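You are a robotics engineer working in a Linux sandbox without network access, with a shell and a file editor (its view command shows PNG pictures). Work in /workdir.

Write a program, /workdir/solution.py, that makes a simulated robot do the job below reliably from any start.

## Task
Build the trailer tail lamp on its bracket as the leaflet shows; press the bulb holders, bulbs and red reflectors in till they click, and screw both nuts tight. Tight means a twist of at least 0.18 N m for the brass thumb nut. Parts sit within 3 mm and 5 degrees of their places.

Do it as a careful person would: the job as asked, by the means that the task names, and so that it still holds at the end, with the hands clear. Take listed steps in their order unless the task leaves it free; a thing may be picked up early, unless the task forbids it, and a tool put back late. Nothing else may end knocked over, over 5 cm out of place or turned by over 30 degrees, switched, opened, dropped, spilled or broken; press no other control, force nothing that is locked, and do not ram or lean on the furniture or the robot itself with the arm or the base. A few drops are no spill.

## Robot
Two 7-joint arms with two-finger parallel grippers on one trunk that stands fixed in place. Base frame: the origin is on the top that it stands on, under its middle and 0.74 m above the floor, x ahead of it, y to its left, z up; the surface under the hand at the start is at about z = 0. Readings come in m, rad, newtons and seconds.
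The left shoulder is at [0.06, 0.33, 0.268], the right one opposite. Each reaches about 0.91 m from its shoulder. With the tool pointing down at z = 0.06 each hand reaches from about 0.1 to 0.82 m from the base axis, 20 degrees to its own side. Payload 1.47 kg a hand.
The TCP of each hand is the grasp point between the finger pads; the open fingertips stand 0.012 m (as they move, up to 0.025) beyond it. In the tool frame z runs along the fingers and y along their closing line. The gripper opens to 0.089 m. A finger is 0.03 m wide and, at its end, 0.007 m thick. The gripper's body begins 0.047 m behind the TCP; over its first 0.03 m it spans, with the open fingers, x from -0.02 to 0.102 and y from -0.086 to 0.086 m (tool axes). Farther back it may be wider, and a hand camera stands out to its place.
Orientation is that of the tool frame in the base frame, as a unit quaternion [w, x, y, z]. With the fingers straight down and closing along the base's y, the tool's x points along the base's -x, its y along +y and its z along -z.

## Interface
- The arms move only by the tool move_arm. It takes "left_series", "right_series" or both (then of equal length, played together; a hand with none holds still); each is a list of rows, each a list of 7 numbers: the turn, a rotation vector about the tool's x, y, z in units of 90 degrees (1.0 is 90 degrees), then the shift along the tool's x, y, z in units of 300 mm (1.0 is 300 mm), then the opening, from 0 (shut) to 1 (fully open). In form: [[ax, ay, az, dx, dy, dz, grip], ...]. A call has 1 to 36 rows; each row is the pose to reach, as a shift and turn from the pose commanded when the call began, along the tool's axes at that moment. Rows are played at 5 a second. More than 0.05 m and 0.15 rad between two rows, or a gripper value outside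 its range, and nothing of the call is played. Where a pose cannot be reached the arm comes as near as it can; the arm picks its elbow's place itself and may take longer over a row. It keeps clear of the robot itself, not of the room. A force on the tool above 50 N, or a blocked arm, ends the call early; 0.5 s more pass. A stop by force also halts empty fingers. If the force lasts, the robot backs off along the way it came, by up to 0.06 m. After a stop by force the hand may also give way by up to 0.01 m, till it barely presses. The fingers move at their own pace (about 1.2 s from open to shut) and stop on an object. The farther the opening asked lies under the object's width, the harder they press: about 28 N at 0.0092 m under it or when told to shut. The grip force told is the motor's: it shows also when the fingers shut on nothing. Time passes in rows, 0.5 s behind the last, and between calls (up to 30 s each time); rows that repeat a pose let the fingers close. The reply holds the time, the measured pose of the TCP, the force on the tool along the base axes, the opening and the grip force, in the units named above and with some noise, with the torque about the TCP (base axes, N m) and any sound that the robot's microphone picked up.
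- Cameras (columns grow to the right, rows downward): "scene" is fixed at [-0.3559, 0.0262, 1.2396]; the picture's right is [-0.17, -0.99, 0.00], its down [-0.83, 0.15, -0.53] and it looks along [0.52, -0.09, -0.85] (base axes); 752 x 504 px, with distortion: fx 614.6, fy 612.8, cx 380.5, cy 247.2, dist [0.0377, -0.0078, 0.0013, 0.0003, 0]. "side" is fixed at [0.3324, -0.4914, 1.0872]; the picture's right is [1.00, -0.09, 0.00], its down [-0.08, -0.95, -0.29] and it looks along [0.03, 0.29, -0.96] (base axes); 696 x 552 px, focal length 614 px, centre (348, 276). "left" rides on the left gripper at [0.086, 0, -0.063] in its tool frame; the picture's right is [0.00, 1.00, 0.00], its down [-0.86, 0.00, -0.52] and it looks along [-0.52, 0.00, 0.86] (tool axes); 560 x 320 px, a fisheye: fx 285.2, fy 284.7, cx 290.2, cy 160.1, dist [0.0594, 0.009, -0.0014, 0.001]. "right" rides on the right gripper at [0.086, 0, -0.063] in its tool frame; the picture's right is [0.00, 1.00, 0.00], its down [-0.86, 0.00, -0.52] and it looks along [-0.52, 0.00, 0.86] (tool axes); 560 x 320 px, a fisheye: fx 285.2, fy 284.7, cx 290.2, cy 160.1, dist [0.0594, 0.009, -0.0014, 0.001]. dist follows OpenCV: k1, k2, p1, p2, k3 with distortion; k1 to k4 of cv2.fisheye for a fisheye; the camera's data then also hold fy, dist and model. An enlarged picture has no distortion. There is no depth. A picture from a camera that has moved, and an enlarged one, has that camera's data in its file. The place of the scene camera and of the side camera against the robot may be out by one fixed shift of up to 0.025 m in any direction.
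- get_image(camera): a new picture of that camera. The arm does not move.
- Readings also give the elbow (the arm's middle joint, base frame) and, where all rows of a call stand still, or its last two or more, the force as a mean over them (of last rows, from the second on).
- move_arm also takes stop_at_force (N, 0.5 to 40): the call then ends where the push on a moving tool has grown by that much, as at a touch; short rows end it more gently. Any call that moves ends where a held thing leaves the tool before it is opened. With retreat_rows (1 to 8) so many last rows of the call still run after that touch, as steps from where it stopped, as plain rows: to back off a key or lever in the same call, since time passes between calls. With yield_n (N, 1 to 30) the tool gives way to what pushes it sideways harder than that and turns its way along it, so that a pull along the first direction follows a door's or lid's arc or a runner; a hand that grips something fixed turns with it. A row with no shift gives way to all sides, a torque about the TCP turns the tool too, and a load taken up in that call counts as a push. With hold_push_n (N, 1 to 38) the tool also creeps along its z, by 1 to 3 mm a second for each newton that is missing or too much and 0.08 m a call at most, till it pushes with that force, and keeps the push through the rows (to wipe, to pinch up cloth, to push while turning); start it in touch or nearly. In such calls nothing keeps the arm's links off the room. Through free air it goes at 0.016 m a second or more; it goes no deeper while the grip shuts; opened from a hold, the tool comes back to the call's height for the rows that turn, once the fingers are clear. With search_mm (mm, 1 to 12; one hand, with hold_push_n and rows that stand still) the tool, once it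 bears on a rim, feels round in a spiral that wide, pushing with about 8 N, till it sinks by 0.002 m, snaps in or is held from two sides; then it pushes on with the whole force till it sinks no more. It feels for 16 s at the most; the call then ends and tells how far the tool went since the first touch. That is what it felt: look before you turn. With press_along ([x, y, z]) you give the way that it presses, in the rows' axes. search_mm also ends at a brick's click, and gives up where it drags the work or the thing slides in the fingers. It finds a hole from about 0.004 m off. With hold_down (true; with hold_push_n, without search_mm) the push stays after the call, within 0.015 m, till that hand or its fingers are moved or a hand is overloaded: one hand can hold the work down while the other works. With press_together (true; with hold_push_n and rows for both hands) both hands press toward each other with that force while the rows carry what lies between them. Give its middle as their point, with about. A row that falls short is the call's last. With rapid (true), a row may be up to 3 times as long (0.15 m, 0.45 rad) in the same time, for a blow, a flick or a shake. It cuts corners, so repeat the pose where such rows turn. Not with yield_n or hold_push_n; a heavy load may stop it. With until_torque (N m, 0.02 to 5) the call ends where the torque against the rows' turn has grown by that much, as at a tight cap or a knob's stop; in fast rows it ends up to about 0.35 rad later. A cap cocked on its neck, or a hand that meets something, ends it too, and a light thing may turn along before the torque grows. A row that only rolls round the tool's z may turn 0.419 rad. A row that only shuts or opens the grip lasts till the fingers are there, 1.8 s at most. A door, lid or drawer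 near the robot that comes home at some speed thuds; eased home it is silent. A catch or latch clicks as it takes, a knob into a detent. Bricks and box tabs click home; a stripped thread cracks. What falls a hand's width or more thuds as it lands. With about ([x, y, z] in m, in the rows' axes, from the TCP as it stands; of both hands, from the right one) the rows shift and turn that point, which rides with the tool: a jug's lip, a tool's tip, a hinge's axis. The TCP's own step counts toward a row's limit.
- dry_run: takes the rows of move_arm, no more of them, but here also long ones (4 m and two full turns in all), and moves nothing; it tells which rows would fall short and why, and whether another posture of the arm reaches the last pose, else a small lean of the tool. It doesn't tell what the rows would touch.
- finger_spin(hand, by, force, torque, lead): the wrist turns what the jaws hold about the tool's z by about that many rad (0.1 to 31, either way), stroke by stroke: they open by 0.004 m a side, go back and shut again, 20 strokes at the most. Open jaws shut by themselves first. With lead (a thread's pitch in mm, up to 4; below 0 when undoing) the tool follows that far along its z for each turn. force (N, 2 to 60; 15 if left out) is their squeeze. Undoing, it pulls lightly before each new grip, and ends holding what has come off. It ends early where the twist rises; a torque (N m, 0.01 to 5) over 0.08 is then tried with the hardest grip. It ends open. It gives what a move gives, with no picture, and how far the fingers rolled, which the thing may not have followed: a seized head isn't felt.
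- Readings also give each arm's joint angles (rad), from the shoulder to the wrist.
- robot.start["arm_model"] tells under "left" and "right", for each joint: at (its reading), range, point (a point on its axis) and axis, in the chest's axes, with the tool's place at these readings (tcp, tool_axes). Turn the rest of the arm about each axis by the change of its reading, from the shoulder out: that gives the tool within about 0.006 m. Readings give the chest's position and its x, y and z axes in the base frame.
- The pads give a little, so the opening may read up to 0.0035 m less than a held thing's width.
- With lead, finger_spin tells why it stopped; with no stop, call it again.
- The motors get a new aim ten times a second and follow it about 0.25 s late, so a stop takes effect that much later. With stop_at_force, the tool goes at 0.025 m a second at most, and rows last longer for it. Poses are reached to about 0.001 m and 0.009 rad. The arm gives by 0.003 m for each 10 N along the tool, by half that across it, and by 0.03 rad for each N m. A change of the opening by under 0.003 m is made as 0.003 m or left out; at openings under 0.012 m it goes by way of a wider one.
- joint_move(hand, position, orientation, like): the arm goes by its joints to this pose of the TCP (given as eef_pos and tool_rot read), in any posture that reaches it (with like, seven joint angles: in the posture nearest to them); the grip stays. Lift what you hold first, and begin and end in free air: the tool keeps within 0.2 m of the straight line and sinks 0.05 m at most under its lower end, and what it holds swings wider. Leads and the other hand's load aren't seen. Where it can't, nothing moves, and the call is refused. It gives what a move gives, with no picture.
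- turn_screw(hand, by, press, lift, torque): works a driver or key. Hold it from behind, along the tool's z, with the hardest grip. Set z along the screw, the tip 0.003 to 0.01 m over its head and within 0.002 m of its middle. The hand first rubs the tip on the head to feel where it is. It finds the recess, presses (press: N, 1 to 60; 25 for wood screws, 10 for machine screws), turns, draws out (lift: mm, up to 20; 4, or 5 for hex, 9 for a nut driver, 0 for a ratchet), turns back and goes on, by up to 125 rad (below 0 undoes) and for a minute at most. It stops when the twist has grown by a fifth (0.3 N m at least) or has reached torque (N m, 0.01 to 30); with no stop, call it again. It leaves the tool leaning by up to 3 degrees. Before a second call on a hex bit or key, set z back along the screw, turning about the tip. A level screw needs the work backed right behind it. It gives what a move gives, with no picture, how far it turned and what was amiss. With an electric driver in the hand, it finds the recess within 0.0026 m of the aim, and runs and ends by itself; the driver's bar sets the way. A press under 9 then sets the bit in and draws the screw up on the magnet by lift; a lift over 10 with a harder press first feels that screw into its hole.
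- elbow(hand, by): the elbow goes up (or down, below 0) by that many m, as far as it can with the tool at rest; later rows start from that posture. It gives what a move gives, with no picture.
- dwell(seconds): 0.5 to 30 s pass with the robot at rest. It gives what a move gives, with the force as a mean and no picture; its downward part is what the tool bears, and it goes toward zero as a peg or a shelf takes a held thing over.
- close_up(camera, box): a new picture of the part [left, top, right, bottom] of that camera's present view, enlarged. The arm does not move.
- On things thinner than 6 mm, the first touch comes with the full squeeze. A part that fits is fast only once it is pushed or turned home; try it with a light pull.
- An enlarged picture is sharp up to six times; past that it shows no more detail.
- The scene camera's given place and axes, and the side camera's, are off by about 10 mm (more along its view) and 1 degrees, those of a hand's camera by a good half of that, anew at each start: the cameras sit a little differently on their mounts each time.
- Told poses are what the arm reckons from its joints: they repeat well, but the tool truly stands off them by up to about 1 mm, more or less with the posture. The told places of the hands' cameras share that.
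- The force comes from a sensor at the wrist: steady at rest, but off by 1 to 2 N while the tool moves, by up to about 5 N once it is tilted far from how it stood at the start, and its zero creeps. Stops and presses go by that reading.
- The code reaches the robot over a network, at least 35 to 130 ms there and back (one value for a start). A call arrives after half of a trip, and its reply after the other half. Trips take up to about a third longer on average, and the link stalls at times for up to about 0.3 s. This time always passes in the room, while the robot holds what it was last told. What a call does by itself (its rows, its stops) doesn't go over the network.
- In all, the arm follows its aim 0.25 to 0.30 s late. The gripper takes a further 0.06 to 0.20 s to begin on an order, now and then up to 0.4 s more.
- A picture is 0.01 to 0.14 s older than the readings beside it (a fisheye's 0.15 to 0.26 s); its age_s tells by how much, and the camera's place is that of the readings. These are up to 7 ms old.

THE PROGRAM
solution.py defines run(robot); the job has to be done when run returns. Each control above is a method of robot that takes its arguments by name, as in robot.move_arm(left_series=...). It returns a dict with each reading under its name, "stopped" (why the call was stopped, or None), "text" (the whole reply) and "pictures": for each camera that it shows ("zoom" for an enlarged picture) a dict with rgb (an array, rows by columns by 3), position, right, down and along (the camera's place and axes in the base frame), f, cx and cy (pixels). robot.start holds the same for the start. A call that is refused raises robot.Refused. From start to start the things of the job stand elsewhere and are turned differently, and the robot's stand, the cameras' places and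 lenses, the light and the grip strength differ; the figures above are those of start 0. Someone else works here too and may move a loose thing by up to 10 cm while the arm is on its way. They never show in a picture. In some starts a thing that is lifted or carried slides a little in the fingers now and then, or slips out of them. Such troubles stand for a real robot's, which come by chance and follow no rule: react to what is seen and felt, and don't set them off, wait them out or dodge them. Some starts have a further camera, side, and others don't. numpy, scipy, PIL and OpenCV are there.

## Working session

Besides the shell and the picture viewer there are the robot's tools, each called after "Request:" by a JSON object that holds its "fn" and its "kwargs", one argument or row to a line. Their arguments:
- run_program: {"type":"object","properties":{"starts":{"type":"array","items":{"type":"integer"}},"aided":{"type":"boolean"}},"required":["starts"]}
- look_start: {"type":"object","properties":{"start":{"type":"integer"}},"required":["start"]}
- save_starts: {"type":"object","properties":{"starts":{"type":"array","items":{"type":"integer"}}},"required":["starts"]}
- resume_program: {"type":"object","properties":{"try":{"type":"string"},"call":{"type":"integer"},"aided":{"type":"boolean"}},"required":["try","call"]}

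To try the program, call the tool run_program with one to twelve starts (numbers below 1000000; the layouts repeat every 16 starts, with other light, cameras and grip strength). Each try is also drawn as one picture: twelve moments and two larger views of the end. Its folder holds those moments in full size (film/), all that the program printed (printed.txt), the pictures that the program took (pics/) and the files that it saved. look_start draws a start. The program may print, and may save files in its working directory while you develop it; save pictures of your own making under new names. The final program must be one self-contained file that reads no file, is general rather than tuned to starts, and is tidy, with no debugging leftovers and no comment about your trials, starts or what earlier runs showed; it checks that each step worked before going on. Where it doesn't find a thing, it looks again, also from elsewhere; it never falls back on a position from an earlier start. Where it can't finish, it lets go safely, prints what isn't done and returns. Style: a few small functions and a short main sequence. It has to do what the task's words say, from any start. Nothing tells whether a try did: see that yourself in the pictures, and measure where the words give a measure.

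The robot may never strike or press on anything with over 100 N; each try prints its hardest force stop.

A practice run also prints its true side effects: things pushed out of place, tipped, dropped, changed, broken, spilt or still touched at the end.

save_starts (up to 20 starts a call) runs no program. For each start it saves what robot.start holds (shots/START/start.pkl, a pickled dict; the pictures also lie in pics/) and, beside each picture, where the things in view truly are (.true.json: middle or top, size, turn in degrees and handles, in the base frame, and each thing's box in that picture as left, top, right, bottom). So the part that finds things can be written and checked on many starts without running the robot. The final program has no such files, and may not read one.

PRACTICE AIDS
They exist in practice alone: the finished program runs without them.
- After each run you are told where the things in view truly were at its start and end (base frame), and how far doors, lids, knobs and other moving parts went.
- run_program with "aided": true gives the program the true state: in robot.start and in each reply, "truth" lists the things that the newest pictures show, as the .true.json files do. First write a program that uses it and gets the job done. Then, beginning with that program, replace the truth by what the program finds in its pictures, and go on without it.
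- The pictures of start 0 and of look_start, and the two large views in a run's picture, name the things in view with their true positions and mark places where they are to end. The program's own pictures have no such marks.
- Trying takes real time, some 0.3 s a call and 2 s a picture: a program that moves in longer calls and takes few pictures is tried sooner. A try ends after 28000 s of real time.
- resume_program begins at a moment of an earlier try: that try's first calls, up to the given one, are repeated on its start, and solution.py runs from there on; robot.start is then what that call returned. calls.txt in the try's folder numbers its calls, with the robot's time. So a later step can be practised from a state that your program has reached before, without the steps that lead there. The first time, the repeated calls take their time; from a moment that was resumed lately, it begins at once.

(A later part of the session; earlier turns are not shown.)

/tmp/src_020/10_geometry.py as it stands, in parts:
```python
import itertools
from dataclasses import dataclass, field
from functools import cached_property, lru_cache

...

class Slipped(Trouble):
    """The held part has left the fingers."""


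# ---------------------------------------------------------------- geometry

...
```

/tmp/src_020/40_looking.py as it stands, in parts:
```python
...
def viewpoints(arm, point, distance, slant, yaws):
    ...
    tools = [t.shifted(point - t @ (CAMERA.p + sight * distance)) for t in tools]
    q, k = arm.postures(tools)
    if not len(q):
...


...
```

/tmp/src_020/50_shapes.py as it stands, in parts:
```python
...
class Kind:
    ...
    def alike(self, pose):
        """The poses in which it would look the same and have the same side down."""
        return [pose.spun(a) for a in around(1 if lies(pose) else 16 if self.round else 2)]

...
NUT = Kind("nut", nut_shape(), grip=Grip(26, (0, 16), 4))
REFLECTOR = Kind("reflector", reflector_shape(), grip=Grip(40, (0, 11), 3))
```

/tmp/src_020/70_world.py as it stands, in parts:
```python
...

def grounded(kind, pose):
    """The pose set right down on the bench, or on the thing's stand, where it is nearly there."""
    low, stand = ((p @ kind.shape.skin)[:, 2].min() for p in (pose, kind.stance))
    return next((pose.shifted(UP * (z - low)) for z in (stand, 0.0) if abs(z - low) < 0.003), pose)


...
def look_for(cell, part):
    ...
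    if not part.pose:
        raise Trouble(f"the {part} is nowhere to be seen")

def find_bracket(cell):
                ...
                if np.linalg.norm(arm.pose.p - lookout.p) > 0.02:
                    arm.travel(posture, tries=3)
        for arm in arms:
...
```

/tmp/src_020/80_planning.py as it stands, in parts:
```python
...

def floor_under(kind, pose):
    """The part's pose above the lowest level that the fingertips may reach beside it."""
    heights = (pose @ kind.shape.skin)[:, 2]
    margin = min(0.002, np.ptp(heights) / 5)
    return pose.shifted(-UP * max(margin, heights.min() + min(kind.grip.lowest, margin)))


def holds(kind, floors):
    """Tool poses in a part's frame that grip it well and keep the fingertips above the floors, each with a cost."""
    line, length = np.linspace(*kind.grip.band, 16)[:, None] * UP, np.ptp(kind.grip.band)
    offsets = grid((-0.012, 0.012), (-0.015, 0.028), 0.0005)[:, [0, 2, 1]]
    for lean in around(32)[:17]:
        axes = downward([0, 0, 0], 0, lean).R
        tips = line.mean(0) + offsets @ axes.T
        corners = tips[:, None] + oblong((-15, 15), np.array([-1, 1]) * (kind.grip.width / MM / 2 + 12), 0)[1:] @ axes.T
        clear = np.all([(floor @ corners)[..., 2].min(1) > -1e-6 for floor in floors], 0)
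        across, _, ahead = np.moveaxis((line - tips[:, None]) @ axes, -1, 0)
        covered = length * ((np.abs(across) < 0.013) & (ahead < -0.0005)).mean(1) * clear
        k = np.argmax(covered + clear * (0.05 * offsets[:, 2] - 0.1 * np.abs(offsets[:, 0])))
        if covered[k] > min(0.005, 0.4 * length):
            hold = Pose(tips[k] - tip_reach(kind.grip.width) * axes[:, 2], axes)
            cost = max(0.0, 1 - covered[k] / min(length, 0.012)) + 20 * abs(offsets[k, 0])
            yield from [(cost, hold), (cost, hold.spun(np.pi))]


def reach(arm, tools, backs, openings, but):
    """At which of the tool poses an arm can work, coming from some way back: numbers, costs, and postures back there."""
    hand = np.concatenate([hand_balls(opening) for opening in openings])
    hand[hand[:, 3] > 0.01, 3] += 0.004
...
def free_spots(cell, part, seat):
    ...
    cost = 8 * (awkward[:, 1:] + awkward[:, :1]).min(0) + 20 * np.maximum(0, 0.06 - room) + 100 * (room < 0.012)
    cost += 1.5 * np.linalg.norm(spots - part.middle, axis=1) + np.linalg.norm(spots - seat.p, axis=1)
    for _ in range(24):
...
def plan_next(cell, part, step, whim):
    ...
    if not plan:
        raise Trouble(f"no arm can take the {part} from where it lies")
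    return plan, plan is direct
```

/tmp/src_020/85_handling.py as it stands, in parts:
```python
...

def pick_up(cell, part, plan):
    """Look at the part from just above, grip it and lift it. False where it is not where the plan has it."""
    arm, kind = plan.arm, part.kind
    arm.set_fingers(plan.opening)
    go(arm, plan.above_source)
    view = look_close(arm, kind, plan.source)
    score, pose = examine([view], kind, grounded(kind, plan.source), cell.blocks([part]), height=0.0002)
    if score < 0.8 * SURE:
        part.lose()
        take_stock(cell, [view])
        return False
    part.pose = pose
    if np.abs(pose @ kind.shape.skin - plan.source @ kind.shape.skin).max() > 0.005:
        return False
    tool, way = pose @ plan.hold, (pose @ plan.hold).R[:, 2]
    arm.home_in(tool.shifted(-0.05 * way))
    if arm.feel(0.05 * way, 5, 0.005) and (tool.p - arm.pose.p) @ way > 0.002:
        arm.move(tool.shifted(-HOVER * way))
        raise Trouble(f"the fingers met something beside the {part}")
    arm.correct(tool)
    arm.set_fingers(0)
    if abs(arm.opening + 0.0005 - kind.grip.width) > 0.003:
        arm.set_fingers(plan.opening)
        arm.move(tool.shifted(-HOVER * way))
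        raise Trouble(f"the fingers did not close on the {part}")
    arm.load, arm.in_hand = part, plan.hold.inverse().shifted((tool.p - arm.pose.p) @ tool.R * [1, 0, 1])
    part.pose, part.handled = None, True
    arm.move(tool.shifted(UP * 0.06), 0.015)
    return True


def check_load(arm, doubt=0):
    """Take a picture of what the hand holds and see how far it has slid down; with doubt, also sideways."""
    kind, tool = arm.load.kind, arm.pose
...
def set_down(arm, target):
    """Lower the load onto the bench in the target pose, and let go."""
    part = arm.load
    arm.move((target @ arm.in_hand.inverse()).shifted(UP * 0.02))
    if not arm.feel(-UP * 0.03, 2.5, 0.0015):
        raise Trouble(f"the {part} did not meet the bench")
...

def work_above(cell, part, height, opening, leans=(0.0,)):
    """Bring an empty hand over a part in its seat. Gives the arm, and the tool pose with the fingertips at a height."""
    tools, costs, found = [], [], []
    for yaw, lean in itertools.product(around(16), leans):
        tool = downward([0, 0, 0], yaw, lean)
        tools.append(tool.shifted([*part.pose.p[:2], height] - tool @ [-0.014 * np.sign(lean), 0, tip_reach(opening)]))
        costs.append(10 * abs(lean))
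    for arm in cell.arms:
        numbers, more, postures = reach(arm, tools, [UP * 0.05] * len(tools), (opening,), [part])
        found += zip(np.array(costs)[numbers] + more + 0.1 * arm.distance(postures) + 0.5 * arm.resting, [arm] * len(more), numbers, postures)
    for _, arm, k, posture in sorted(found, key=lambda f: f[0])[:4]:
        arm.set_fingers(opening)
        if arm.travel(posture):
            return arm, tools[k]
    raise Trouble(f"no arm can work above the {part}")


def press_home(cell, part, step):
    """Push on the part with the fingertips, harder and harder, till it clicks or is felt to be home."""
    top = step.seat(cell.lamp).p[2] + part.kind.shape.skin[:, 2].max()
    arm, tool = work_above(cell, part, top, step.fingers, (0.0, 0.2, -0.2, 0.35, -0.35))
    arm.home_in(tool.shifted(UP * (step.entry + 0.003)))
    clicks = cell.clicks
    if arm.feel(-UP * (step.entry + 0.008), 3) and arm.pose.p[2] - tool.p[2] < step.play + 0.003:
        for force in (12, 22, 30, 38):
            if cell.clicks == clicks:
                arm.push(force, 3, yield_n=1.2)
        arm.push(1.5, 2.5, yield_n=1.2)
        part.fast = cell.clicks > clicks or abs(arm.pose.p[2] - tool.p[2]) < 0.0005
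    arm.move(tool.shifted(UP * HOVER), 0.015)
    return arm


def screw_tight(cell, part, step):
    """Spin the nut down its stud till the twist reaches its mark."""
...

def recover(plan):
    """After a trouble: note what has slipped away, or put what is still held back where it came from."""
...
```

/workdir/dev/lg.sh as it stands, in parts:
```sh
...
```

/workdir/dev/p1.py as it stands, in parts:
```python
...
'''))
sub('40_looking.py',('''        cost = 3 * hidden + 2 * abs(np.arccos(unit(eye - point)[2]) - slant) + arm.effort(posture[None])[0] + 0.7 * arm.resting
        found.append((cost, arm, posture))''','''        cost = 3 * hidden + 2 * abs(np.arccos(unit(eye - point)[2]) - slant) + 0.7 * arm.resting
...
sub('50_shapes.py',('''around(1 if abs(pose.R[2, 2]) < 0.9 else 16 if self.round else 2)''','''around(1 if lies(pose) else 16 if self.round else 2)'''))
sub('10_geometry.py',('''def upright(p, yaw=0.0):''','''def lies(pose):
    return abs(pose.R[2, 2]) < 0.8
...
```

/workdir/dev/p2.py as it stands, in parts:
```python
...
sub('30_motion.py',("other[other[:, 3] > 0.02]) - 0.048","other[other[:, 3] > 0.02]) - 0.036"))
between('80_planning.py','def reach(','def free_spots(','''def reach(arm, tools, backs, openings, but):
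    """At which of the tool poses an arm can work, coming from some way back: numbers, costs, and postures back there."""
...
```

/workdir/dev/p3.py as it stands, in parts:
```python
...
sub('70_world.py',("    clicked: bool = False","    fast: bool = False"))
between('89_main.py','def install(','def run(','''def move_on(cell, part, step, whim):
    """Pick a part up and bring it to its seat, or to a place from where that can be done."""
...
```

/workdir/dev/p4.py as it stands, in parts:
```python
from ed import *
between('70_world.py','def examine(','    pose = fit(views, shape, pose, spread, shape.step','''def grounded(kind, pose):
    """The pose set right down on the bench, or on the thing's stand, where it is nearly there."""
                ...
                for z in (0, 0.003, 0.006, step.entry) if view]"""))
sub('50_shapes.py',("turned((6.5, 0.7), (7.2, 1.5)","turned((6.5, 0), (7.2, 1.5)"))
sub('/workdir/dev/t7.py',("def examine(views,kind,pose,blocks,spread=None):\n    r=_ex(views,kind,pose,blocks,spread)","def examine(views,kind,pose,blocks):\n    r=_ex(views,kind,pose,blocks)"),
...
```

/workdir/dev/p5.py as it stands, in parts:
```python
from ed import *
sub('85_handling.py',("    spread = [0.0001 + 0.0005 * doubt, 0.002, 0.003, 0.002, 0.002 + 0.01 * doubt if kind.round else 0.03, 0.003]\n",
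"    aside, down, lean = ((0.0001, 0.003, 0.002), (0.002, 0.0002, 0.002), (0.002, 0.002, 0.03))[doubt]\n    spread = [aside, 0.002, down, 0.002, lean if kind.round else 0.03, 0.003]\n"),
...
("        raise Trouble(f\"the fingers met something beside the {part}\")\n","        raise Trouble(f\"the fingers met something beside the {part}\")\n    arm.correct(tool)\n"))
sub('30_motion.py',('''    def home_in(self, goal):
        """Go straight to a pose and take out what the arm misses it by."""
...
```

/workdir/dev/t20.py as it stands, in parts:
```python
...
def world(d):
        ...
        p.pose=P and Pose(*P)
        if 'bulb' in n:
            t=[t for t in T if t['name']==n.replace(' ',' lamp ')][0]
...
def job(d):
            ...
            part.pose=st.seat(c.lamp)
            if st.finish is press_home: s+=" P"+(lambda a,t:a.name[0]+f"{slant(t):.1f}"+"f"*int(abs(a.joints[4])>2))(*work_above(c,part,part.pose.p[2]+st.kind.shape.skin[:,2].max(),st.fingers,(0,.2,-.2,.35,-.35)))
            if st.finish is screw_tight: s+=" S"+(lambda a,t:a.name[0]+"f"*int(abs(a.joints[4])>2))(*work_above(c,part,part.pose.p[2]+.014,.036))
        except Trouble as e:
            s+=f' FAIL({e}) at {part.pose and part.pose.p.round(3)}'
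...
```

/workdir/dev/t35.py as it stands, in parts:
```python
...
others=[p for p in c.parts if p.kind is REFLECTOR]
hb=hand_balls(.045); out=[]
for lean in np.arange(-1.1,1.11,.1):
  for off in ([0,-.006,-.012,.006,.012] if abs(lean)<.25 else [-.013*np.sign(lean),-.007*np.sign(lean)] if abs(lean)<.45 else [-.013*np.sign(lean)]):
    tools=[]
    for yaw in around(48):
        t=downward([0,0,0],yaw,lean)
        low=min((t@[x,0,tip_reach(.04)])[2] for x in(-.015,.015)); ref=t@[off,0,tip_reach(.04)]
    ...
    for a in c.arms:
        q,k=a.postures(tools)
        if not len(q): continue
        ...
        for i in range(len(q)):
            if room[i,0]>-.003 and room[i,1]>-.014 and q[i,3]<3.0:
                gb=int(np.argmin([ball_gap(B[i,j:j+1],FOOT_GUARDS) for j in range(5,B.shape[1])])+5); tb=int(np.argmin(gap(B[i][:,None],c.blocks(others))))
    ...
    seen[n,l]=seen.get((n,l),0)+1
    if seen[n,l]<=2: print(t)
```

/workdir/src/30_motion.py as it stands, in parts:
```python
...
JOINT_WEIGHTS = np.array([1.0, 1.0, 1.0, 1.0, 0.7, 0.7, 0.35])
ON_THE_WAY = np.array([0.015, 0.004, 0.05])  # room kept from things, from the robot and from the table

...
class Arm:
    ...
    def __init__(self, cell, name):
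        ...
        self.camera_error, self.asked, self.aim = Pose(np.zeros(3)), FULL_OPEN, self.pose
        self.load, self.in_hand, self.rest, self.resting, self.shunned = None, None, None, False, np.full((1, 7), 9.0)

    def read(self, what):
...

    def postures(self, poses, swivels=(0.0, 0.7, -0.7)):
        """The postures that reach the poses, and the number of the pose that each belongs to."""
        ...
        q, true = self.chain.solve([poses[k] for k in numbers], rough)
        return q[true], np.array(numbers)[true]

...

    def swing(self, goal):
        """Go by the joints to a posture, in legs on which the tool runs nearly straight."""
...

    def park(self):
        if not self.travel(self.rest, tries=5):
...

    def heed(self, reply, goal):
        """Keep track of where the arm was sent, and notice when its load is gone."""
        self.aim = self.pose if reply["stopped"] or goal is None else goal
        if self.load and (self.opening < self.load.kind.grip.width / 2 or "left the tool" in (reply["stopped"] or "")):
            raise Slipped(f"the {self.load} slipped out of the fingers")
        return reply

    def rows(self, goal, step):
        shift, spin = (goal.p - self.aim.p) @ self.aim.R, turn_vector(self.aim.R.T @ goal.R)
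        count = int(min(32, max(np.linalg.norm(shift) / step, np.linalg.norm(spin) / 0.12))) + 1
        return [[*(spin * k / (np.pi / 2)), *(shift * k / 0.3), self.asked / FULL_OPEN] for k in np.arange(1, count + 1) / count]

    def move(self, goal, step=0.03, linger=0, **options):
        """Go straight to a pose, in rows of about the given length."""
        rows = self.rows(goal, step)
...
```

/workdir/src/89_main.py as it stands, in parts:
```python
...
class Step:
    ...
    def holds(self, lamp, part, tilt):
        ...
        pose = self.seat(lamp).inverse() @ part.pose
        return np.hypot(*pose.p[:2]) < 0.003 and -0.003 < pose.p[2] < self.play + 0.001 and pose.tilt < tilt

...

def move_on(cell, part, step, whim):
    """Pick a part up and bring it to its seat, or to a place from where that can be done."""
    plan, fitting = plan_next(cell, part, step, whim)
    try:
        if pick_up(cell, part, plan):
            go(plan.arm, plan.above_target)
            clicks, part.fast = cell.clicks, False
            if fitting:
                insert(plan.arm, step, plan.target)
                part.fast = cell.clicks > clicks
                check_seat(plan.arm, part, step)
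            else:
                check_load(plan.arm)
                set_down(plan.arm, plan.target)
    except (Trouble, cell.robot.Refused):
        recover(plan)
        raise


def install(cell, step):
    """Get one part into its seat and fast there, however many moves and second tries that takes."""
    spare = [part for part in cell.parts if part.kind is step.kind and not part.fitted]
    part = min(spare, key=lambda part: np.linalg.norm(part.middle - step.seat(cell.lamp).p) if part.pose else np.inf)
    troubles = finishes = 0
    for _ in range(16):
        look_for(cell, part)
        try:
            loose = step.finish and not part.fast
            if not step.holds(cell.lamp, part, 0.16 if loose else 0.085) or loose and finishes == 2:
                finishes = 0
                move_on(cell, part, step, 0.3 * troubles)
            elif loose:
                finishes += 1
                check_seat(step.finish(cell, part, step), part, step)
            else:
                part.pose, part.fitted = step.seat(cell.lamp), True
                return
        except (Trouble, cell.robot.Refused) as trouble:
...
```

```bash
cd /workdir/dev && export OMP_NUM_THREADS=1 OPENBLAS_NUM_THREADS=1 && python3 - <<'EOF'
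s=open('t35.py').read()
s=s.replace("a.postures(tools)","a.postures(tools,(0,.35,-.35,.7,-.7,1.1,-1.1))").replace("np.arange(-1.1,1.11,.1)","[-.5,-.4,-.3,-.2,-.1,0,.2,.3,.4]").replace("([0,-.006,-.012,.006,.012] if abs(lean)<.25 else [-.013*np.sign(lean),-.007*np.sign(lean)] if abs(lean)<.45 else [-.013*np.sign(lean)])","(0,-.004,-.008,-.012,.004,.008,.012)").replace("    tools=[]\n","    tools=[]\n    if (.015+off*np.sign(lean))*abs(np.sin(lean))>.0062: continue\n").replace('<=2: print','<=4: print').replace('room[i,1]>-.014','room[i,1]>-.003').replace('hand_balls(.045)','hand_balls(.049)')
open('t35.py','w').write(s)
EOF
timeout 550 python3 t35.py | cut -c1-160; python3 -c "
exec(open('data.py').read()); c=Cell(Mock(6,globals())); print(c.arms[1].chain.low,c.arms[1].chain.high)"; W=200 ./lg.sh 020_start50 18 19 | grep -v joint
```

```text
left lean-0.3 off-4 yaw7 things3.5/b53 own18 guard4/b31 other43 self308 q[ 0.96  1.4   1.1   0.77 -0.8   1.33  1.7 ]
left lean-0.4 off0 yaw7 things3.7/b53 own16 guard2/b28 other61 self308 q[ 0.95  1.42  1.1   0.73 -0.71  1.34  1.64]
left lean-0.4 off0 yaw7 things3.7/b53 own16 guard2/b28 other44 self308 q[1.16 1.22 0.35 0.76 0.07 1.24 1.4 ]
left lean-0.4 off0 yaw7 things3.7/b53 own16 guard2/b28 other52 self308 q[ 1.04  1.29  0.7   0.76 -0.29  1.26  1.52]
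left lean-0.3 off-4 yaw0 things3.6/b44 own22 guard8/b31 other39 self308 q[ 1.08  1.45  1.1   0.52 -0.8   1.46  1.51]
left lean-0.3 off0 yaw7 things3.6/b44 own15 guard1/b31 other40 self308 q[ 0.96  1.39  1.1   0.78 -0.8   1.33  1.71]
left lean-0.5 off4 yaw7 things1.6/b15 own15 guard0/b28 other77 self309 q[ 0.96  1.45  1.1   0.66 -0.61  1.36  1.58]
left lean-0.5 off4 yaw7 things1.6/b15 own15 guard0/b28 other69 self309 q[ 1.04  1.33  0.7   0.69 -0.19  1.29  1.46]
left lean-0.5 off4 yaw7 things1.6/b15 own15 guard0/b28 other55 self309 q[1.27 1.26 0.   0.67 0.51 1.34 1.25]
left lean-0.5 off4 yaw7 things1.6/b15 own15 guard0/b28 other62 self309 q[1.15 1.27 0.35 0.69 0.17 1.29 1.35]
left lean-0.4 off4 yaw7 things3.2/b11 own13 guard-1/b28 other49 self308 q[ 1.04  1.29  0.7   0.76 -0.29  1.25  1.53]
left lean-0.3 off0 yaw0 things3.6/b44 own18 guard5/b31 other36 self308 q[ 1.07  1.45  1.1   0.56 -0.8   1.44  1.53]
right lean-0.1 off-8 yaw15 things1.7/b53 own16 guard-2/b34 other478 self12 q[ 0.21 -0.13 -0.35  2.92  2.95 -0.45  2.93]
right lean-0.2 off-4 yaw15 things1.8/b53 own14 guard-2/b34 other475 self30 q[ 0.25 -0.02 -0.35  2.85  2.98 -0.5   2.93]
right lean-0.1 off-8 yaw352 things3.1/b44 own12 guard-4/b13 other449 self8 q[-1.11 -0.14  0.7   2.9  -2.99 -0.45  2.72]
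right lean-0.1 off-8 yaw345 things0.5/b36 own12 guard-5/b13 other449 self8 q[-1.15 -0.14  0.7   2.9  -2.98 -0.45  2.8 ]
right lean-0.2 off-8 yaw15 things-1.9/b53 own18 guard1/b34 other474 self34 q[ 0.26 -0.01 -0.35  2.84  2.99 -0.51  2.93]
right lean-0.1 off-12 yaw15 things-2.0/b53 own19 guard2/b34 other477 self16 q[ 0.22 -0.12 -0.35  2.91  2.96 -0.45  2.92]
[-3.0543 -2.0246 -3.0543 -0.0524 -3.0543 -1.6581 -3.0543] [3.0543 2.0595 3.0543 3.1591 3.0543 3.1067 3.0543]
#### STEP 18 reflector at call 685 clock 1414
plan_next: == reflector FIT left cost0.4 slants .00 .00 open0.058 from [.4937 .5597 .001 ] to [.4415 .2938 .008 ] hold [.     .     .0269]
  [686] 1416s m l  p[.3196,.0786,.1564] F[.4,.8,.0] w0.0576 
examine: v0689 reflector .81 moved [-.2  .5  .5] -> [.4934 .5602 .0005] yaw0.000 tilt0.000
  [690] 1422s m l  p[.4935,.5601,.0773] F[.2,.4,.3] w0.0576 
  [691] 1424s m l feel5 p[.4935,.5602,.0274] F[-.1,.3,.3] w0.0576 
  [692] 1426s m l  p[.4934,.5602,.0274] F[.2,.4,.6] w0.04 
  [693] 1428s m l  p[.4934,.5599,.088] F[-.1,.6,-.2] w0.04 
check_load: v0696 shift [.  .3 . ] turn [-.    -.001 -.   ] edges .48
lamp_in: shift [ .0995 -.087   .615 ] yaw .0012 tilt .0011
  [697] 1433s m l  p[.4413,.2939,.0463] F[-.1,.3,-.1] w0.04 
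  [698] 1435s m l feel3.5 p[.4417,.294,.0368] F[.0,.5,.4] w0.04 FORCE
  [699] 1439s m l {push: 7,'yield_n': 1} p[.4416,.2942,.0323] F[.2,1.2,5.9] w0.04 
  [700] 1441s m l {push: 1.5,'yield_n': 1} p[.4411,.2946,.0324] F[.8,.6,.8] w0.04 
  [701] 1442s m l  p[.4412,.2946,.0324] F[-.1,.6,.1] w0.0488 
  [702] 1444s m l  p[.4408,.2941,.1029] F[-.1,.3,-.2] w0.0488 
check_seat: reflector {'v0704': [.95, .97, .97, .97]} (array([-.1, -.5,  2.5]), (0.051)) 
  [705] 1448s m l  p[.4409,.2942,.1026] F[-.1,.5,-.1] w0.016 
  [707] 1450s m l  p[.4417,.2942,.0535] F[-.2,.6,.2] w0.016 
  [708] 1451s m l  p[.4412,.2941,.0531] F[.0,.6,.3] w0.016 
  [709] 1453s m l feel3 p[.4415,.2943,.0447] F[.1,.6,.6] w0.016 FORCE
  [710] 1457s m l {push: 12,'yield_n': 1.2} p[.4425,.294,.044] F[-.8,1.0,11.6] w0.016 
  [711] 1460s m l {push: 22,'yield_n': 1.2} p[.4426,.294,.0438] F[-.4,-1.0,22.3] w0.016 
  [712] 1464s m l {push: 30,'yield_n': 1.2} p[.4421,.2944,.043] F[-1.6,.2,32.4] w0.0164 heard: snap
  [713] 1467s m l {push: 1.5,'yield_n': 1.2} p[.4352,.2952,.0436] F[-.5,.6,.9] w0.016 
  [714] 1469s m l  p[.4412,.2937,.1129] F[.1,.5,.1] w0.016 
check_seat: reflector {'v0716': [.96, .96, .96, .96]} (array([-.2, -.1,  1.2]), (0.0)) fast
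#### STEP 19 reflector at call 716 clock 1470
plan_next: == reflector FIT left cost0.5 slants .00 .00 open0.058 from [.7437 .3316 .0016] to [.2718 .1241 .008 ] hold [.     .     .0269]
  [717] 1473s m l  p[.4412,.2937,.1127] F[.1,.7,.1] w0.0576 
examine: v0720 reflector .82 moved [ .7 -.5  .4] -> [.7443 .3311 .0004] yaw2.749 tilt0.000
  [721] 1479s m l  p[.7449,.331,.0777] F[.0,.4,.3] w0.0576 
  [722] 1480s m l  p[.7442,.3311,.0773] F[.3,.6,.0] w0.0576 
  [723] 1481s m l  p[.7443,.331,.0774] F[.5,.5,.0] w0.0576 
  [724] 1484s m l feel5 p[.7437,.331,.0271] F[.0,.6,.3] w0.0576 
  [725] 1484s m l  p[.7445,.3311,.0266] F[-.3,.8,.2] w0.0576 
  [726] 1485s m l  p[.7453,.3314,.0281] F[.0,.7,.0] w0.0576 
  [727] 1487s m l  p[.7451,.3315,.0279] F[-.5,.6,.5] w0.0396 
  [728] 1488s m l  p[.7443,.3306,.0868] F[-.1,.7,.0] w0.0396 
check_load: v0733 shift [-.  . -.] turn [-.    -.001 -.   ] edges .57
lamp_in: shift [-.8958  .8109  1.3355] yaw -.0002 tilt .0016
  [734] 1496s m l  p[.2708,.1244,.048] F[-.1,.5,.0] w0.0396 
  [735] 1498s m l feel3.5 p[.2715,.124,.0334] F[.1,.6,.7] w0.0396 FORCE
  [736] 1499s m l  p[.2715,.1241,.0333] F[-.1,.6,.1] w0.0488 
  [737] 1501s m l  p[.271,.1245,.1031] F[.2,.7,.3] w0.0488 
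check_seat: reflector {'v0739': [.96, .96, .9, .9]} (array([ .2, -.6,  2.2]), (0.069)) 
  [740] 1505s m l  p[.2711,.1245,.1027] F[.2,.8,.2] w0.0157 
  [742] 1507s m l  p[.2717,.1244,.0535] F[.0,.6,.0] w0.0157 
  [743] 1508s m l  p[.2713,.1245,.0535] F[-.1,.5,.4] w0.0157 
  [744] 1510s m l feel3 p[.2714,.1243,.0444] F[.0,.7,1.2] w0.0157 FORCE
  [745] 1514s m l {push: 12,'yield_n': 1.2} p[.2715,.124,.0441] F[-.1,2.1,13.4] w0.0157 
  [746] 1518s m l {push: 22,'yield_n': 1.2} p[.2718,.1241,.043] F[-.1,.2,21.2] w0.016 heard: snap
  [747] 1521s m l {push: 1.5,'yield_n': 1.2} p[.2681,.1273,.0434] F[.2,.6,.7] w0.0157 
  [748] 1522s m l  p[.2712,.1247,.1134] F[-.1,.7,.1] w0.0157 
check_seat: reflector {'v0750': [.96, .92, .92, .92]} (array([-.1, -.6,  1.5]), (0.057)) fast
The lamp is built.
```

```bash
cd /workdir/dev && export OMP_NUM_THREADS=1 OPENBLAS_NUM_THREADS=1 && python3 - <<'EOF'
from ed import *
sub('10_geometry.py',('''

class Slipped(Trouble):
    """The held part has left the fingers."""
''','''

class Stuck(Exception):
    """The job cannot go on."""
'''))
between('30_motion.py','    def swing(','    def park(','''    def jump(self, posture):
        """Go by the joints to a posture, if the tool runs nearly straight on the way and the robot agrees."""
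        poses = self.chain.poses(np.linspace(self.joints, posture, 9))
        path, goal = np.array([pose.p for pose in poses]), poses[-1]
        if np.abs(path - np.linspace(path[0], path[-1], 9)).max() > 0.12 or path[:, 2].min() < path[[0, -1], 2].min() - 0.035:
            return False
        try:
            reply = self.cell.call("joint_move", hand=self.name, position=goal.p.tolist(), like=posture.tolist(),
                                   orientation=np.roll(Rotation.from_matrix(goal.R).as_quat(), 1).tolist())
        except self.cell.robot.Refused:
            return False
        if self.heed(reply, goal)["stopped"]:
            raise Trouble(f"the {self.name} arm was stopped on its way")
        return True

    def swing(self, goal):
        """Go straight by the joints to a posture, in shorter legs where need be; False where the arm went astray."""
        start, done, share = self.joints, 0.0, 1.0
        self.resting, self.hover = False, None
        while done < 1:
            posture = start + (goal - start) * (done + share)
            if not self.jump(posture):
                if share * np.abs(goal - start).max() > 0.25:
                    share /= 2
                    continue
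                self.move(self.chain.poses(posture[None])[0])
            if self.distance(posture[None])[0] > 0.7:
                return False
            done += share
        return True

    def travel(self, goal, tries=3):
        """Go to a posture round whatever is in the way; False where there is no way."""
        if self.other.rest is not None and not self.other.resting:
            self.other.park()
        for attempt in range(tries):
            way = self.route(goal, direct=attempt == 0)
            if way and all(self.swing(node) for node in way):
                self.hover = self.aim
                return True
        self.shun(goal)
        return False

    def shun(self, posture):
        self.shunned = np.r_[self.shunned, [posture]]

''')
between('30_motion.py','    def heed(','    def rows(','''    def heed(self, reply, goal):
        """Keep track of where the arm was sent, and notice when its load is gone or it falls short."""
        short = "out of reach" in reply["text"]
        self.aim = self.pose if reply["stopped"] or short or goal is None else goal
        if self.load and (self.opening < self.load.kind.grip.width / 2 or "left the tool" in (reply["stopped"] or "")):
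            part, self.load = self.load, None
            part.last_seen = self.pose @ self.in_hand.p
            raise Trouble(f"the {part} slipped out of the fingers")
        if short and goal and np.linalg.norm(goal.p - self.pose.p) > 0.003:
            self.shun(self.joints)
            raise Trouble(f"the {self.name} arm cannot get there")
        return reply

''')
sub('30_motion.py',('''        self.load, self.in_hand, self.rest, self.resting, self.shunned = None, None, None, False, np.full((1, 7), 9.0)
''','''        self.load = self.in_hand = self.hover = self.rest = None
        self.resting, self.shunned = False, np.full((1, 7), 9.0)
'''),
('''    def postures(self, poses, swivels=(0.0, 0.7, -0.7)):''','''    def postures(self, poses, swivels=(0.0, 0.5, -0.5, 1.0, -1.0)):'''),
('''        return q[true], np.array(numbers)[true]''','''        true &= q[:, 3] < MOST_FOLDED
        return q[true], np.array(numbers)[true]'''),
('''ON_THE_WAY =''','''MOST_FOLDED = 2.92  # with its elbow bent further, an arm swings it about
ON_THE_WAY ='''))
sub('40_looking.py',('q, k = arm.postures(tools)','q, k = arm.postures(tools, (0.0, 0.7, -0.7))'))
sub('50_shapes.py',('around(1 if lies(pose) else 16 if self.round else 2)','around(1 if lies(pose) else 24 if self.round else 2)'),('Grip(40, (0, 11), 3)','Grip(40, (0, 12), 1.4)'))
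between('80_planning.py','def floor_under(','def reach(','''def floor_under(kind, pose):
    """The part's pose above the lowest level that the fingertips may reach beside it."""
    heights = (pose @ kind.shape.skin)[:, 2]
    margin = min(0.002, np.ptp(heights) / 10)
    return pose.shifted(-UP * max(margin, heights.min() + min(kind.grip.lowest, margin)))


def holds(kind, floors):
    """Tool poses in a part's frame that grip it well and keep the fingertips above the floors, each with a cost."""
    line, length = np.linspace(*kind.grip.band, 24)[:, None] * UP, np.ptp(kind.grip.band)
    offsets = grid((-0.012, 0.012), (-0.015, 0.028), 0.0005)[:, [0, 2, 1]]
    for lean in around(32)[:17]:
        axes = downward([0, 0, 0], 0, lean).R
        tips = line.mean(0) + offsets @ axes.T
        corners = tips[:, None] + oblong((-15, 15), np.array([-1, 1]) * (kind.grip.width / MM / 2 + 12), 0)[1:] @ axes.T
        clear = np.all([(floor @ corners)[..., 2].min(1) > -1e-6 for floor in floors], 0)
        across, _, ahead = np.moveaxis((line - tips[:, None]) @ axes, -1, 0)
        covered = length * ((np.abs(across) < 0.013) & (ahead < -0.0005)).mean(1) * clear
        merit = covered + clear * (0.05 * offsets[:, 2] - 0.1 * np.abs(offsets[:, 0]))
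        best = np.argmax(merit)
        for k in {best, *[np.argmax(merit - 9 * np.abs(offsets[:, 0] - x)) for x in (-0.009, 0.0, 0.009)]}:
            if covered[k] > min(0.004, 0.33 * length):
                hold = Pose(tips[k] - tip_reach(kind.grip.width) * axes[:, 2], axes)
                cost = max(0.0, 1 - covered[k] / min(length, 0.012)) + 20 * abs(offsets[k, 0]) + 0.8 * (k != best)
                yield from [(cost, hold), (cost, hold.spun(np.pi))]


''')
sub('80_planning.py',('''        raise Trouble(f"no arm can take''','''        raise Stuck(f"no arm can take'''))
EOF
cat > t39.py <<'EOF'
exec(open('rec.py').read()); import time
c=state('020_start51',8); st=STEPS[8]; part=first(c,st.kind); print(part.pose.p,part.pose.R[:,2],part.handled,(c.lamp.inverse()@part.pose).p,(c.lamp.inverse()@part.pose).R[:,2])
print([(str(p),(c.lamp.inverse()@p.middle).round(3)) for p in c.parts if p.pose and np.linalg.norm(p.middle-part.middle)<.3])
t=time.time()
try: print(plan_next(c,part,st,0))
except Stuck as e: print(e)
print(time.time()-t)
for tilt in (0,np.pi/2):
    stance=part.kind.resting(tilt); W=takings(c,part,stance,floor_under(part.kind,stance),1.25,0); print(tilt,len(W),sum(bool(w.approaches[0]) for w in W))
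for w in W[::6][:30]:
    if w.arm.name=='left':
        tool=w.pose@w.hold; q,k=w.arm.postures([tool]); print(round(slant(tool),2),tool.R[:,2].round(2),len(q),len(q) and (w.arm.clearance(q,hand_balls(w.opening),[part]).max(0)*1000).round(1),round(np.linalg.norm(tool.p-.2*tool.R[:,2]-w.arm.chain.shoulder),3))
EOF
timeout 550 python3 t39.py
```

```text
[0.8866 0.1217 0.0096] [-0.4416  0.8896  0.1169] False [-0.3149  0.3698  0.0096] [-0.3157 -0.9416  0.1169]
[('tape', array([-0.55,  0.31,  0.02])), ('red bulb', array([-0.322,  0.35 ,  0.012])), ('white bulb', array([-0.366,  0.067,  0.013]))]
(Plan(cost=np.float64(4.137110384994555), arm=<__main__.Arm object at 0x7f03bfe20d70>, hold=Pose(p=array([-0.0212,  0.    ,  0.0476]), R=array([[-0.8315, -0.    ,  0.5556],
       [-0.    ,  1.    ,  0.    ],
       [-0.5556, -0.    , -0.8315]])), opening=0.037, source=Pose(p=array([0.8866, 0.1217, 0.0096]), R=array([[ 0.127 , -0.8882, -0.4416],
       [ 0.191 , -0.415 ,  0.8896],
       [-0.9733, -0.1973,  0.1169]])), target=Pose(p=array([0.5651, 0.1679, 0.    ]), R=array([[-0.866,  0.5  ,  0.   ],
       [-0.5  , -0.866,  0.   ],
       [ 0.   ,  0.   ,  1.   ]])), above_source=array([ 0.0301,  1.0356,  0.    ,  1.1209,  1.1478,  0.7478, -1.9932]), above_target=array([0.1283, 0.7699, 0.    , 1.2924, 0.3438, 1.5676, 0.5643])), False)
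7.845140218734741
0 320 16
1.5707963267948966 672 16
0.12 [-0.05  0.1  -0.99] 0 0 0.852
0.08 [ 0.04 -0.07 -1.  ] 0 0 0.825
0.28 [ 0.12 -0.24 -0.96] 0 0 0.801
0.51 [-0.22  0.44 -0.87] 0 0 0.906
0.12 [-0.05  0.1  -0.99] 0 0 0.852
0.08 [ 0.04 -0.07 -1.  ] 0 0 0.825
0.23 [-0.23  0.01 -0.97] 0 0 0.886
0.23 [ 0.13  0.19 -0.97] 0 0 0.819
0.21 [ 0.21  0.01 -0.98] 0 0 0.791
0.71 [-0.29  0.58 -0.76] 0 0 0.934
0.12 [-0.05  0.1  -0.99] 0 0 0.846
0.28 [ 0.12 -0.24 -0.96] 0 0 0.801
0.08 [ 0.04 -0.07 -1.  ] 0 0 0.819
0.28 [ 0.12 -0.24 -0.96] 0 0 0.799
0.31 [-0.14  0.28 -0.95] 0 0 0.874
0.37 [-0.31  0.19 -0.93] 0 0 0.907
0.34 [-0.04 -0.33 -0.94] 0 0 0.834
0.34 [ 0.29 -0.16 -0.94] 0 0 0.767
0.28 [ 0.12 -0.24 -0.96] 0 0 0.805
0.67 [ 0.28 -0.55 -0.78] 0 0 0.761
0.47 [ 0.2  -0.41 -0.89] 0 0 0.778
0.51 [-0.22  0.44 -0.87] 0 0 0.903
0.23 [-0.23  0.01 -0.97] 0 0 0.886
0.23 [ 0.13  0.19 -0.97] 0 0 0.819
0.21 [ 0.21  0.01 -0.98] 0 0 0.791
0.9 [-0.35  0.7  -0.62] 0 0 0.959
0.12 [-0.05  0.1  -0.99] 0 0 0.858
0.12 [-0.05  0.1  -0.99] 0 0 0.846
0.08 [ 0.04 -0.07 -1.  ] 0 0 0.83
0.08 [ 0.04 -0.07 -1.  ] 0 0 0.819
```

```bash
cd /workdir/dev && export OMP_NUM_THREADS=1 OPENBLAS_NUM_THREADS=1 && python3 - <<'EOF'
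from ed import *
between('85_handling.py','def pick_up(','def check_load(','''def pick_up(cell, part, plan):
    """Look at the part from just above, grip it and lift it. False where it is not where the plan has it."""
    arm, kind = plan.arm, part.kind
    arm.set_fingers(plan.opening)
    go(arm, plan.above_source)
    view = look_close(arm, kind, plan.source)
    score, pose = examine([view], kind, grounded(cell, part, plan.source), cell.blocks([part]), height=0.0002)
    if score < 0.8 * SURE:
        part.lose()
        take_stock(cell, [view])
        return False
    part.pose = pose
    if np.abs(pose @ kind.shape.skin - plan.source @ kind.shape.skin).max() > 0.005:
        return False
    tool, way = pose @ plan.hold, (pose @ plan.hold).R[:, 2]
    arm.home_in(tool.shifted(-0.05 * way))
    if arm.feel(0.05 * way, 5, 0.005) and (tool.p - arm.pose.p) @ way > 0.002:
        part.lose()
        raise Trouble(f"the fingers met something beside the {part}")
    arm.correct(tool)
    arm.set_fingers(0)
    part.handled = True
    if abs(arm.opening + 0.0005 - kind.grip.width) > 0.003:
        arm.set_fingers(plan.opening)
        part.lose()
        raise Trouble(f"the fingers did not close on the {part}")
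    arm.load, arm.in_hand = part, plan.hold.inverse().shifted((tool.p - arm.pose.p) @ tool.R * [1, 0, 1])
    part.lose()
    arm.move(tool.shifted(UP * 0.06), 0.015)
    return True


''')
between('85_handling.py','def work_above(','def screw_tight(','''def work_above(cell, part, height, opening, leans=(0.0,)):
    """Bring an empty hand over a part in its seat. Gives the arm, and the tool pose with the fingertips at a height."""
    tools, costs, found = [], [], []
    for yaw, lean in itertools.product(cell.lamp.yaw + around(24), leans):
        tool = downward([0, 0, 0], yaw, lean)
        tools.append(tool.shifted([*part.pose.p[:2], height] - tool @ [-0.014 * np.sign(lean), 0, tip_reach(opening)]))
        costs.append(10 * abs(lean))
    for arm in cell.arms:
        numbers, more, postures = reach(arm, tools, [UP * 0.05] * len(tools), (opening,), [part])
        found += zip(np.array(costs)[numbers] + more + 0.1 * arm.distance(postures) + 0.5 * arm.resting, [arm] * len(more), numbers, postures)
    for _, arm, k, posture in sorted(found, key=lambda f: f[0])[:4]:
        arm.set_fingers(opening)
        if arm.travel(posture):
            return arm, tools[k]
    raise Trouble(f"no arm can work above the {part}")


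def press_home(cell, part, step):
    """Push on the part with the fingertips, harder and harder, till it clicks or is felt to be home."""
    top = step.seat(cell.lamp).p[2] + part.kind.shape.skin[:, 2].max()
    arm, tool = work_above(cell, part, top, step.fingers, np.arange(-5, 6) * 0.2)
    arm.home_in(tool.shifted(UP * (step.entry + 0.003)))
    clicks = cell.clicks
    if arm.feel(-UP * (step.entry + 0.008), 3) and arm.pose.p[2] - tool.p[2] < step.play + 0.003:
        for force in (12, 17, 22, 27, 32, 38, 38):
            if cell.clicks == clicks:
                arm.push(force, 2, yield_n=1.2)
        arm.push(1.5, 2.5, yield_n=1.2)
        part.fast = cell.clicks > clicks or abs(arm.pose.p[2] - tool.p[2]) < 0.0005
    arm.move(tool.shifted(UP * HOVER), 0.015)
    return arm


''')
between('85_handling.py','def recover(',None,'''def put_back(plan):
    """Set a load down again: where it came from, else on an open place, else gently on whatever is below."""
    arm, part = plan.arm, plan.arm.load
    stance = plan.source.shifted(-plan.source.p * [1, 1, 0] - UP * (plan.source @ part.kind.shape.skin)[:, 2].min())
    spots = itertools.islice(free_spots(arm.cell, part, plan.source), 6)
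    targets = [plan.source] + [upright(spot, yaw) @ stance for spot, _ in spots for yaw in around(12)]
    tools = [target @ plan.hold for target in targets]
    numbers, costs, postures = reach(arm, tools, [UP * 0.06] * len(tools), (plan.opening,), [part])
    for k in np.argsort(costs + 2 * (numbers > 0))[:6]:
        if arm.travel(postures[k]):
            return set_down(arm, targets[numbers[k]])
    arm.feel(-UP * arm.aim.p[2], 2.5, 0.005)
    let_go(arm)
    part.lose()


def recover(cell, plan=None):
    """After a trouble: back off, and free the hand of what it still holds."""
    for arm in cell.arms:
        for attempt in range(4):
            try:
                arm.move(arm.hover or arm.aim.shifted(UP * 0.02 * (not arm.resting)), 0.015)
                if arm.load:
                    put_back(plan)
                break
            except (Trouble, cell.robot.Refused):
                arm.hover = None
        if arm.load:
            raise Stuck(f"the {arm.load} cannot be set down")


''')
sub('85_handling.py',('''    part = arm.load
    arm.move((target @ arm.in_hand.inverse()).shifted(UP * 0.02))''','''    part = arm.load
    check_load(arm)
    arm.move((target @ arm.in_hand.inverse()).shifted(UP * 0.02))'''),
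('arm.travel(posture, tries=3)','arm.travel(posture)'))
sub('70_world.py',('''def grounded(kind, pose):
    """The pose set right down on the bench, or on the thing's stand, where it is nearly there."""
    low, stand = ((p @ kind.shape.skin)[:, 2].min() for p in (pose, kind.stance))
    return next((pose.shifted(UP * (z - low)) for z in (stand, 0.0) if abs(z - low) < 0.003), pose)
''','''def ground_under(blocks, point):
    """The height of the highest of the blocks that lies under a point, or else of the bench."""
    tops = [b.pose.p[2] + b.half[2] for b in blocks if b.pose.tilt < 0.05 and b.distance(np.r_[point[:2], b.pose.p[2]]) < 0]
    return max([0.0, *[top for top in tops if top < point[2]]])


def grounded(cell, part, pose):
    """The pose set right down on what is under the part, or on its stand, where it is nearly there."""
    low, stand = ((p @ part.kind.shape.skin)[:, 2].min() for p in (pose, part.kind.stance))
    ground = ground_under(cell.blocks([part]), pose @ part.kind.shape.middle + UP * 0.003)
    return next((pose.shifted(UP * (z - low)) for z in (max(stand, ground), ground) if abs(z - low) < 0.005), pose)
'''))
between('89_main.py','def move_on(',None,'''def move_on(cell, part, step, whim):
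    """Pick a part up and bring it to its seat, or to a place from where that can be done."""
    plan, fitting = plan_next(cell, part, step, whim)
    cell.plan = plan
    if pick_up(cell, part, plan):
        go(plan.arm, plan.above_target)
        clicks, part.fast = cell.clicks, False
        if fitting:
            insert(plan.arm, step, plan.target)
            part.fast = cell.clicks > clicks
            check_seat(plan.arm, part, step)
        else:
            set_down(plan.arm, plan.target)


def install(cell, step):
    """Get one part into its seat and fast there, however many moves and second tries that takes."""
    spare = [part for part in cell.parts if part.kind is step.kind and not part.fitted]
    part = min(spare, key=lambda part: np.linalg.norm(part.middle - step.seat(cell.lamp).p) if part.pose else np.inf)
    troubles = finishes = 0
    for _ in range(20):
        try:
            look_for(cell, part)
            loose = step.finish and not part.fast
            if not step.holds(cell.lamp, part, 0.16 if loose else 0.12) or loose and finishes == 3:
                finishes = 0
                move_on(cell, part, step, 0.3 * troubles)
            elif loose:
                finishes += 1
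                check_seat(step.finish(cell, part, step), part, step)
            else:
                part.pose, part.fitted = step.seat(cell.lamp), True
                return
        except (Trouble, cell.robot.Refused) as trouble:
            print(f"{trouble}; trying again")
            troubles += 1
            recover(cell, cell.plan)
    raise Stuck(f"the {part} could not be fitted")


def run(robot):
    cell, left = Cell(robot), list(STEPS)
    try:
        survey(cell)
        while left:
            install(cell, left[0])
            left.pop(0)
        print("The lamp is built.")
    except (Stuck, Trouble, robot.Refused) as trouble:
        print(f"Stopped: {trouble}. Not fitted: {', '.join(step.kind.name for step in left)}.")
    for arm in cell.arms:
        if arm.rest is not None and not arm.resting:
            with suppress(Trouble, robot.Refused):
                arm.park()
''')
sub('89_main.py',('self.play + 0.001 and','self.play + 0.003 and'))
sub('10_geometry.py',('import itertools\n','import itertools\nfrom contextlib import suppress\n'))
sub('70_world.py',('''        raise Trouble(f"the {part} is nowhere to be seen")''','''        raise Stuck(f"the {part} is nowhere to be seen")'''))
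# the plan under way lives on the arm
sub('89_main.py',('    cell.plan = plan\n','    plan.arm.plan = plan\n'),('recover(cell, cell.plan)','recover(cell)'))
sub('85_handling.py',('def recover(cell, plan=None):','def recover(cell):'),('put_back(plan)\n                break','put_back(arm.plan)\n                break'))
sub('30_motion.py',('self.load = self.in_hand = self.hover = self.rest = None','self.plan = self.load = self.in_hand = self.hover = self.rest = None'))
sub('80_planning.py',('np.linalg.norm(spots - part.middle, axis=1)','np.linalg.norm(spots - (part.middle if part.pose else seat.p), axis=1)'))
s=open('t20.py').read()
s=s.replace("(0,.2,-.2,.35,-.35)","np.arange(-5,6)*.2").replace("except Trouble as e","except (Trouble,Stuck) as e")
s=s.replace("        if 'bulb' in n:","""        if not P and p.kind is not REST and 'bulb' not in n:
            ok=c.lamp@grid((-.5,.5),(-.3,.3),.05); ok=ok[gap(np.c_[ok,np.full(len(ok),.07)][:,None],c.own+c.blocks())>0]; p.pose=upright(ok[np.argmin(np.linalg.norm(ok-[.5,0,0],axis=1))])
        if 'bulb' in n:""")
open('t20.py','w').write(s)
EOF
timeout 570 python3 t20.py 38 t1
```

```text
(no output)
```

```bash
cd /workdir/dev && export OMP_NUM_THREADS=1 OPENBLAS_NUM_THREADS=1 && cat > t40.py <<'EOF'
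exec(open('t20.py').read().split('def job')[0]); import cProfile,pstats
d=[r for r in RUNS if r.endswith('38')][0]; c=world(d)
for st in STEPS[:-1]:
    p=[p for p in c.parts if p.kind is st.kind and not p.fitted][0]; p.pose,p.fitted=st.seat(c.lamp),True
st=STEPS[-1]; part=[p for p in c.parts if p.kind is st.kind and not p.fitted][0]; print(part.pose.p)
targets=part.kind.alike(st.seat(c.lamp).shifted(UP*st.play)); W=takings(c,part,targets[0],upright([0,0,-part.kind.grip.lowest]),.62,0); print(len(W))
pr=cProfile.Profile(); pr.enable(); t=time.time()
for w in W:
    if w.opening<.055 : continue
    tools=[t@w.hold for t in targets]; k,cost,q=reach(w.arm,tools,[UP*.033]*len(tools),(.049,),[part])
    if len(k): print(w.arm.name,round(w.cost,2),round(slant(tools[0]),2),w.hold.p,len(k),cost.min().round(2),np.degrees(tools[k[cost.argmin()]].yaw).round(),q[cost.argmin()].round(2))
pr.disable(); print(time.time()-t); pstats.Stats(pr).sort_stats('tottime').print_stats(8)
EOF
timeout 500 python3 t40.py 2>&1 | cut -c1-170
```

```text
[0.2664 0.1583 0.0006]
96
2.666482925415039
         609014 function calls (604822 primitive calls) in 2.664 seconds

   Ordered by: internal time
   List reduced from 140 to 8 due to restriction <8>

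   ncalls  tottime  percall  cumtime  percall filename:lineno(function)
    23808    0.577    0.000    0.577    0.000 {method 'reduce' of 'numpy.ufunc' objects}
     1612    0.290    0.000    0.479    0.000 /workdir/src/20_robot.py:54(motions)
       80    0.281    0.004    1.029    0.013 /workdir/src/10_geometry.py:137(gap)
       88    0.208    0.002    1.446    0.016 /workdir/src/20_robot.py:78(solve)
     2888    0.204    0.000    0.341    0.000 /workdir/src/10_geometry.py:108(distance)
     3144    0.183    0.000    0.183    0.000 {built-in method numpy._core._multiarray_umath.c_einsum}
     1532    0.150    0.000    0.295    0.000 /workdir/src/10_geometry.py:33(turn_vector)
    11284    0.121    0.000    0.121    0.000 /workdir/src/10_geometry.py:29(turn)
```

```bash
cd /workdir/dev && export OMP_NUM_THREADS=1 OPENBLAS_NUM_THREADS=1 && cat > t40.py <<'EOF'
exec(open('t20.py').read().split('def job')[0])
d=[r for r in RUNS if r.endswith('38')][0]; c=world(d)
for st in STEPS[:-1]:
    p=[p for p in c.parts if p.kind is st.kind and not p.fitted][0]; p.pose,p.fitted=st.seat(c.lamp),True
st=STEPS[-1]; part=[p for p in c.parts if p.kind is st.kind and not p.fitted][0]
seat=st.seat(c.lamp).shifted(UP*st.play); targets=[seat.spun(a) for a in around(48)]; W=takings(c,part,targets[0],upright([0,0,-part.kind.grip.lowest]),.62,0); out=[]
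for w in W:
    if w.opening<.055 : continue
    a=w.arm; tools=[t@w.hold for t in targets]; hb=hand_balls(.049); hb[hb[:,3]>.01,3]+=.004
    q,k=a.postures(tools)
    if not len(q): continue
    room=a.clearance(q,hb,[part]); i=np.argmax(room[:,:2].min(1)); B=a.chain.balls(q[i:i+1],hb)[0]; t=tools[k[i]]
    g=[ball_gap(B[j:j+1],FOOT_GUARDS)+.002 for j in range(5,len(B))]; tb=int(np.argmin(gap(B[:,None],c.blocks([part]))))
    up=[(a.clearance(a.chain.solve([t.shifted(UP*z)],q[i:i+1])[0],hb,[part])[0,:2]*1000).round().tolist() for z in(.013,.033)]
    out.append((room[i,:2].min(),f'{a.name} c{w.cost:.1f} s{slant(t):.1f} x{w.hold.p[0]*1000:.0f} yaw{np.degrees(t.yaw):.0f} {(room[i]*1000).round(1)} thing b{tb} guard{min(g)*1000:.0f}/b{np.argmin(g)+5} up{up} q{q[i].round(1)}'))
for s,t in sorted(out,reverse=True)[:14]: print(t)
EOF
timeout 500 python3 t40.py 2>&1 | cut -c1-170
```

```text
left c2.5 s0.4 x-10 yaw7 [ 3.4  3.4 11.4] thing b53 guard3/b28 up[[7.0, 0.0], [14.0, -4.0]] q[ 1.1  1.2  0.5  0.8 -0.1  1.2  1.5]
left c2.4 s0.4 x-0 yaw-0 [-0.5 -2.  11.6] thing b11 guard-2/b28 up[[9.0, -6.0], [21.0, -10.0]] q[ 1.2  1.4  0.5  0.4 -0.1  1.5  1.3]
left c3.5 s0.6 x-5 yaw7 [-3.2 -2.  11.4] thing b11 guard-2/b28 up[[-0.0, -7.0], [13.0, -10.0]] q[ 1.5  1.5 -1.   0.5  1.5  1.7  1.1]
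left c1.6 s0.4 x3 yaw-0 [-2.3 -4.4 11.2] thing b11 guard-4/b28 up[[6.0, -8.0], [19.0, -13.0]] q[ 1.2  1.4  0.5  0.5 -0.1  1.4  1.4]
left c2.6 s0.6 x-3 yaw7 [-5.  -3.6 11.4] thing b11 guard-4/b28 up[[-2.0, -9.0], [12.0, -12.0]] q[ 1.   1.4  1.   0.6 -0.4  1.4  1.5]
right c2.1 s0.2 x-14 yaw22 [-6.9 -1.8 11.2] thing b53 guard-2/b38 up[[-5.0, -3.0], [2.0, -4.0]] q[ 0.5 -0.  -0.5  2.9  2.9 -0.5  2.9]
left c2.5 s0.4 x-10 yaw-150 [-8.  -6.4 11.4] thing b34 guard-6/b50 up[[-4.0, -10.0], [4.0, -11.0]] q[ 0.8  1.3  1.   1.2 -0.7  1.  -1. ]
right c2.1 s0.2 x-14 yaw97 [-8.1 -7.4 11.2] thing b54 guard-7/b38 up[[-5.0, -5.0], [2.0, -7.0]] q[-1.4 -0.1  0.5  2.9 -2.9 -0.5  0.3]
right c2.5 s0.4 x-10 yaw97 [-8.1 -5.8 11.4] thing b54 guard-6/b30 up[[-5.0, -10.0], [2.0, -11.0]] q[-1.5  0.2  0.5  2.8 -3.  -0.6  0.3]
right c2.5 s0.4 x-10 yaw-83 [-8.1 -5.8 11.4] thing b37 guard-6/b45 up[[-5.0, -10.0], [2.0, -11.0]] q[-1.5  0.2  0.5  2.8 -3.  -0.6 -2.8]
left c3.5 s0.6 x-5 yaw-158 [-5.3 -8.2 11.4] thing b37 guard-8/b47 up[[2.0, -12.0], [12.0, -14.0]] q[ 1.3  1.   0.   1.1  0.7  1.1 -1.8]
left c2.1 s0.2 x-14 yaw-158 [-6.9 -9.4 11.2] thing b34 guard-9/b11 up[[-5.0, -15.0], [2.0, -19.0]] q[ 0.9  1.3  1.   1.  -0.8  1.2 -1.1]
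left c2.1 s0.2 x-14 yaw22 [-6.9 -9.5 11.2] thing b53 guard-2/b38 up[[-5.0, -9.0], [2.0, -13.0]] q[ 0.9  1.3  1.   1.  -0.8  1.2  2.1]
left c2.6 s0.6 x-3 yaw-158 [-4.4 -9.6 11.4] thing b14 guard-10/b47 up[[2.0, -13.0], [13.0, -16.0]] q[ 1.7  1.3 -1.   1.   1.6  1.5 -2. ]
```

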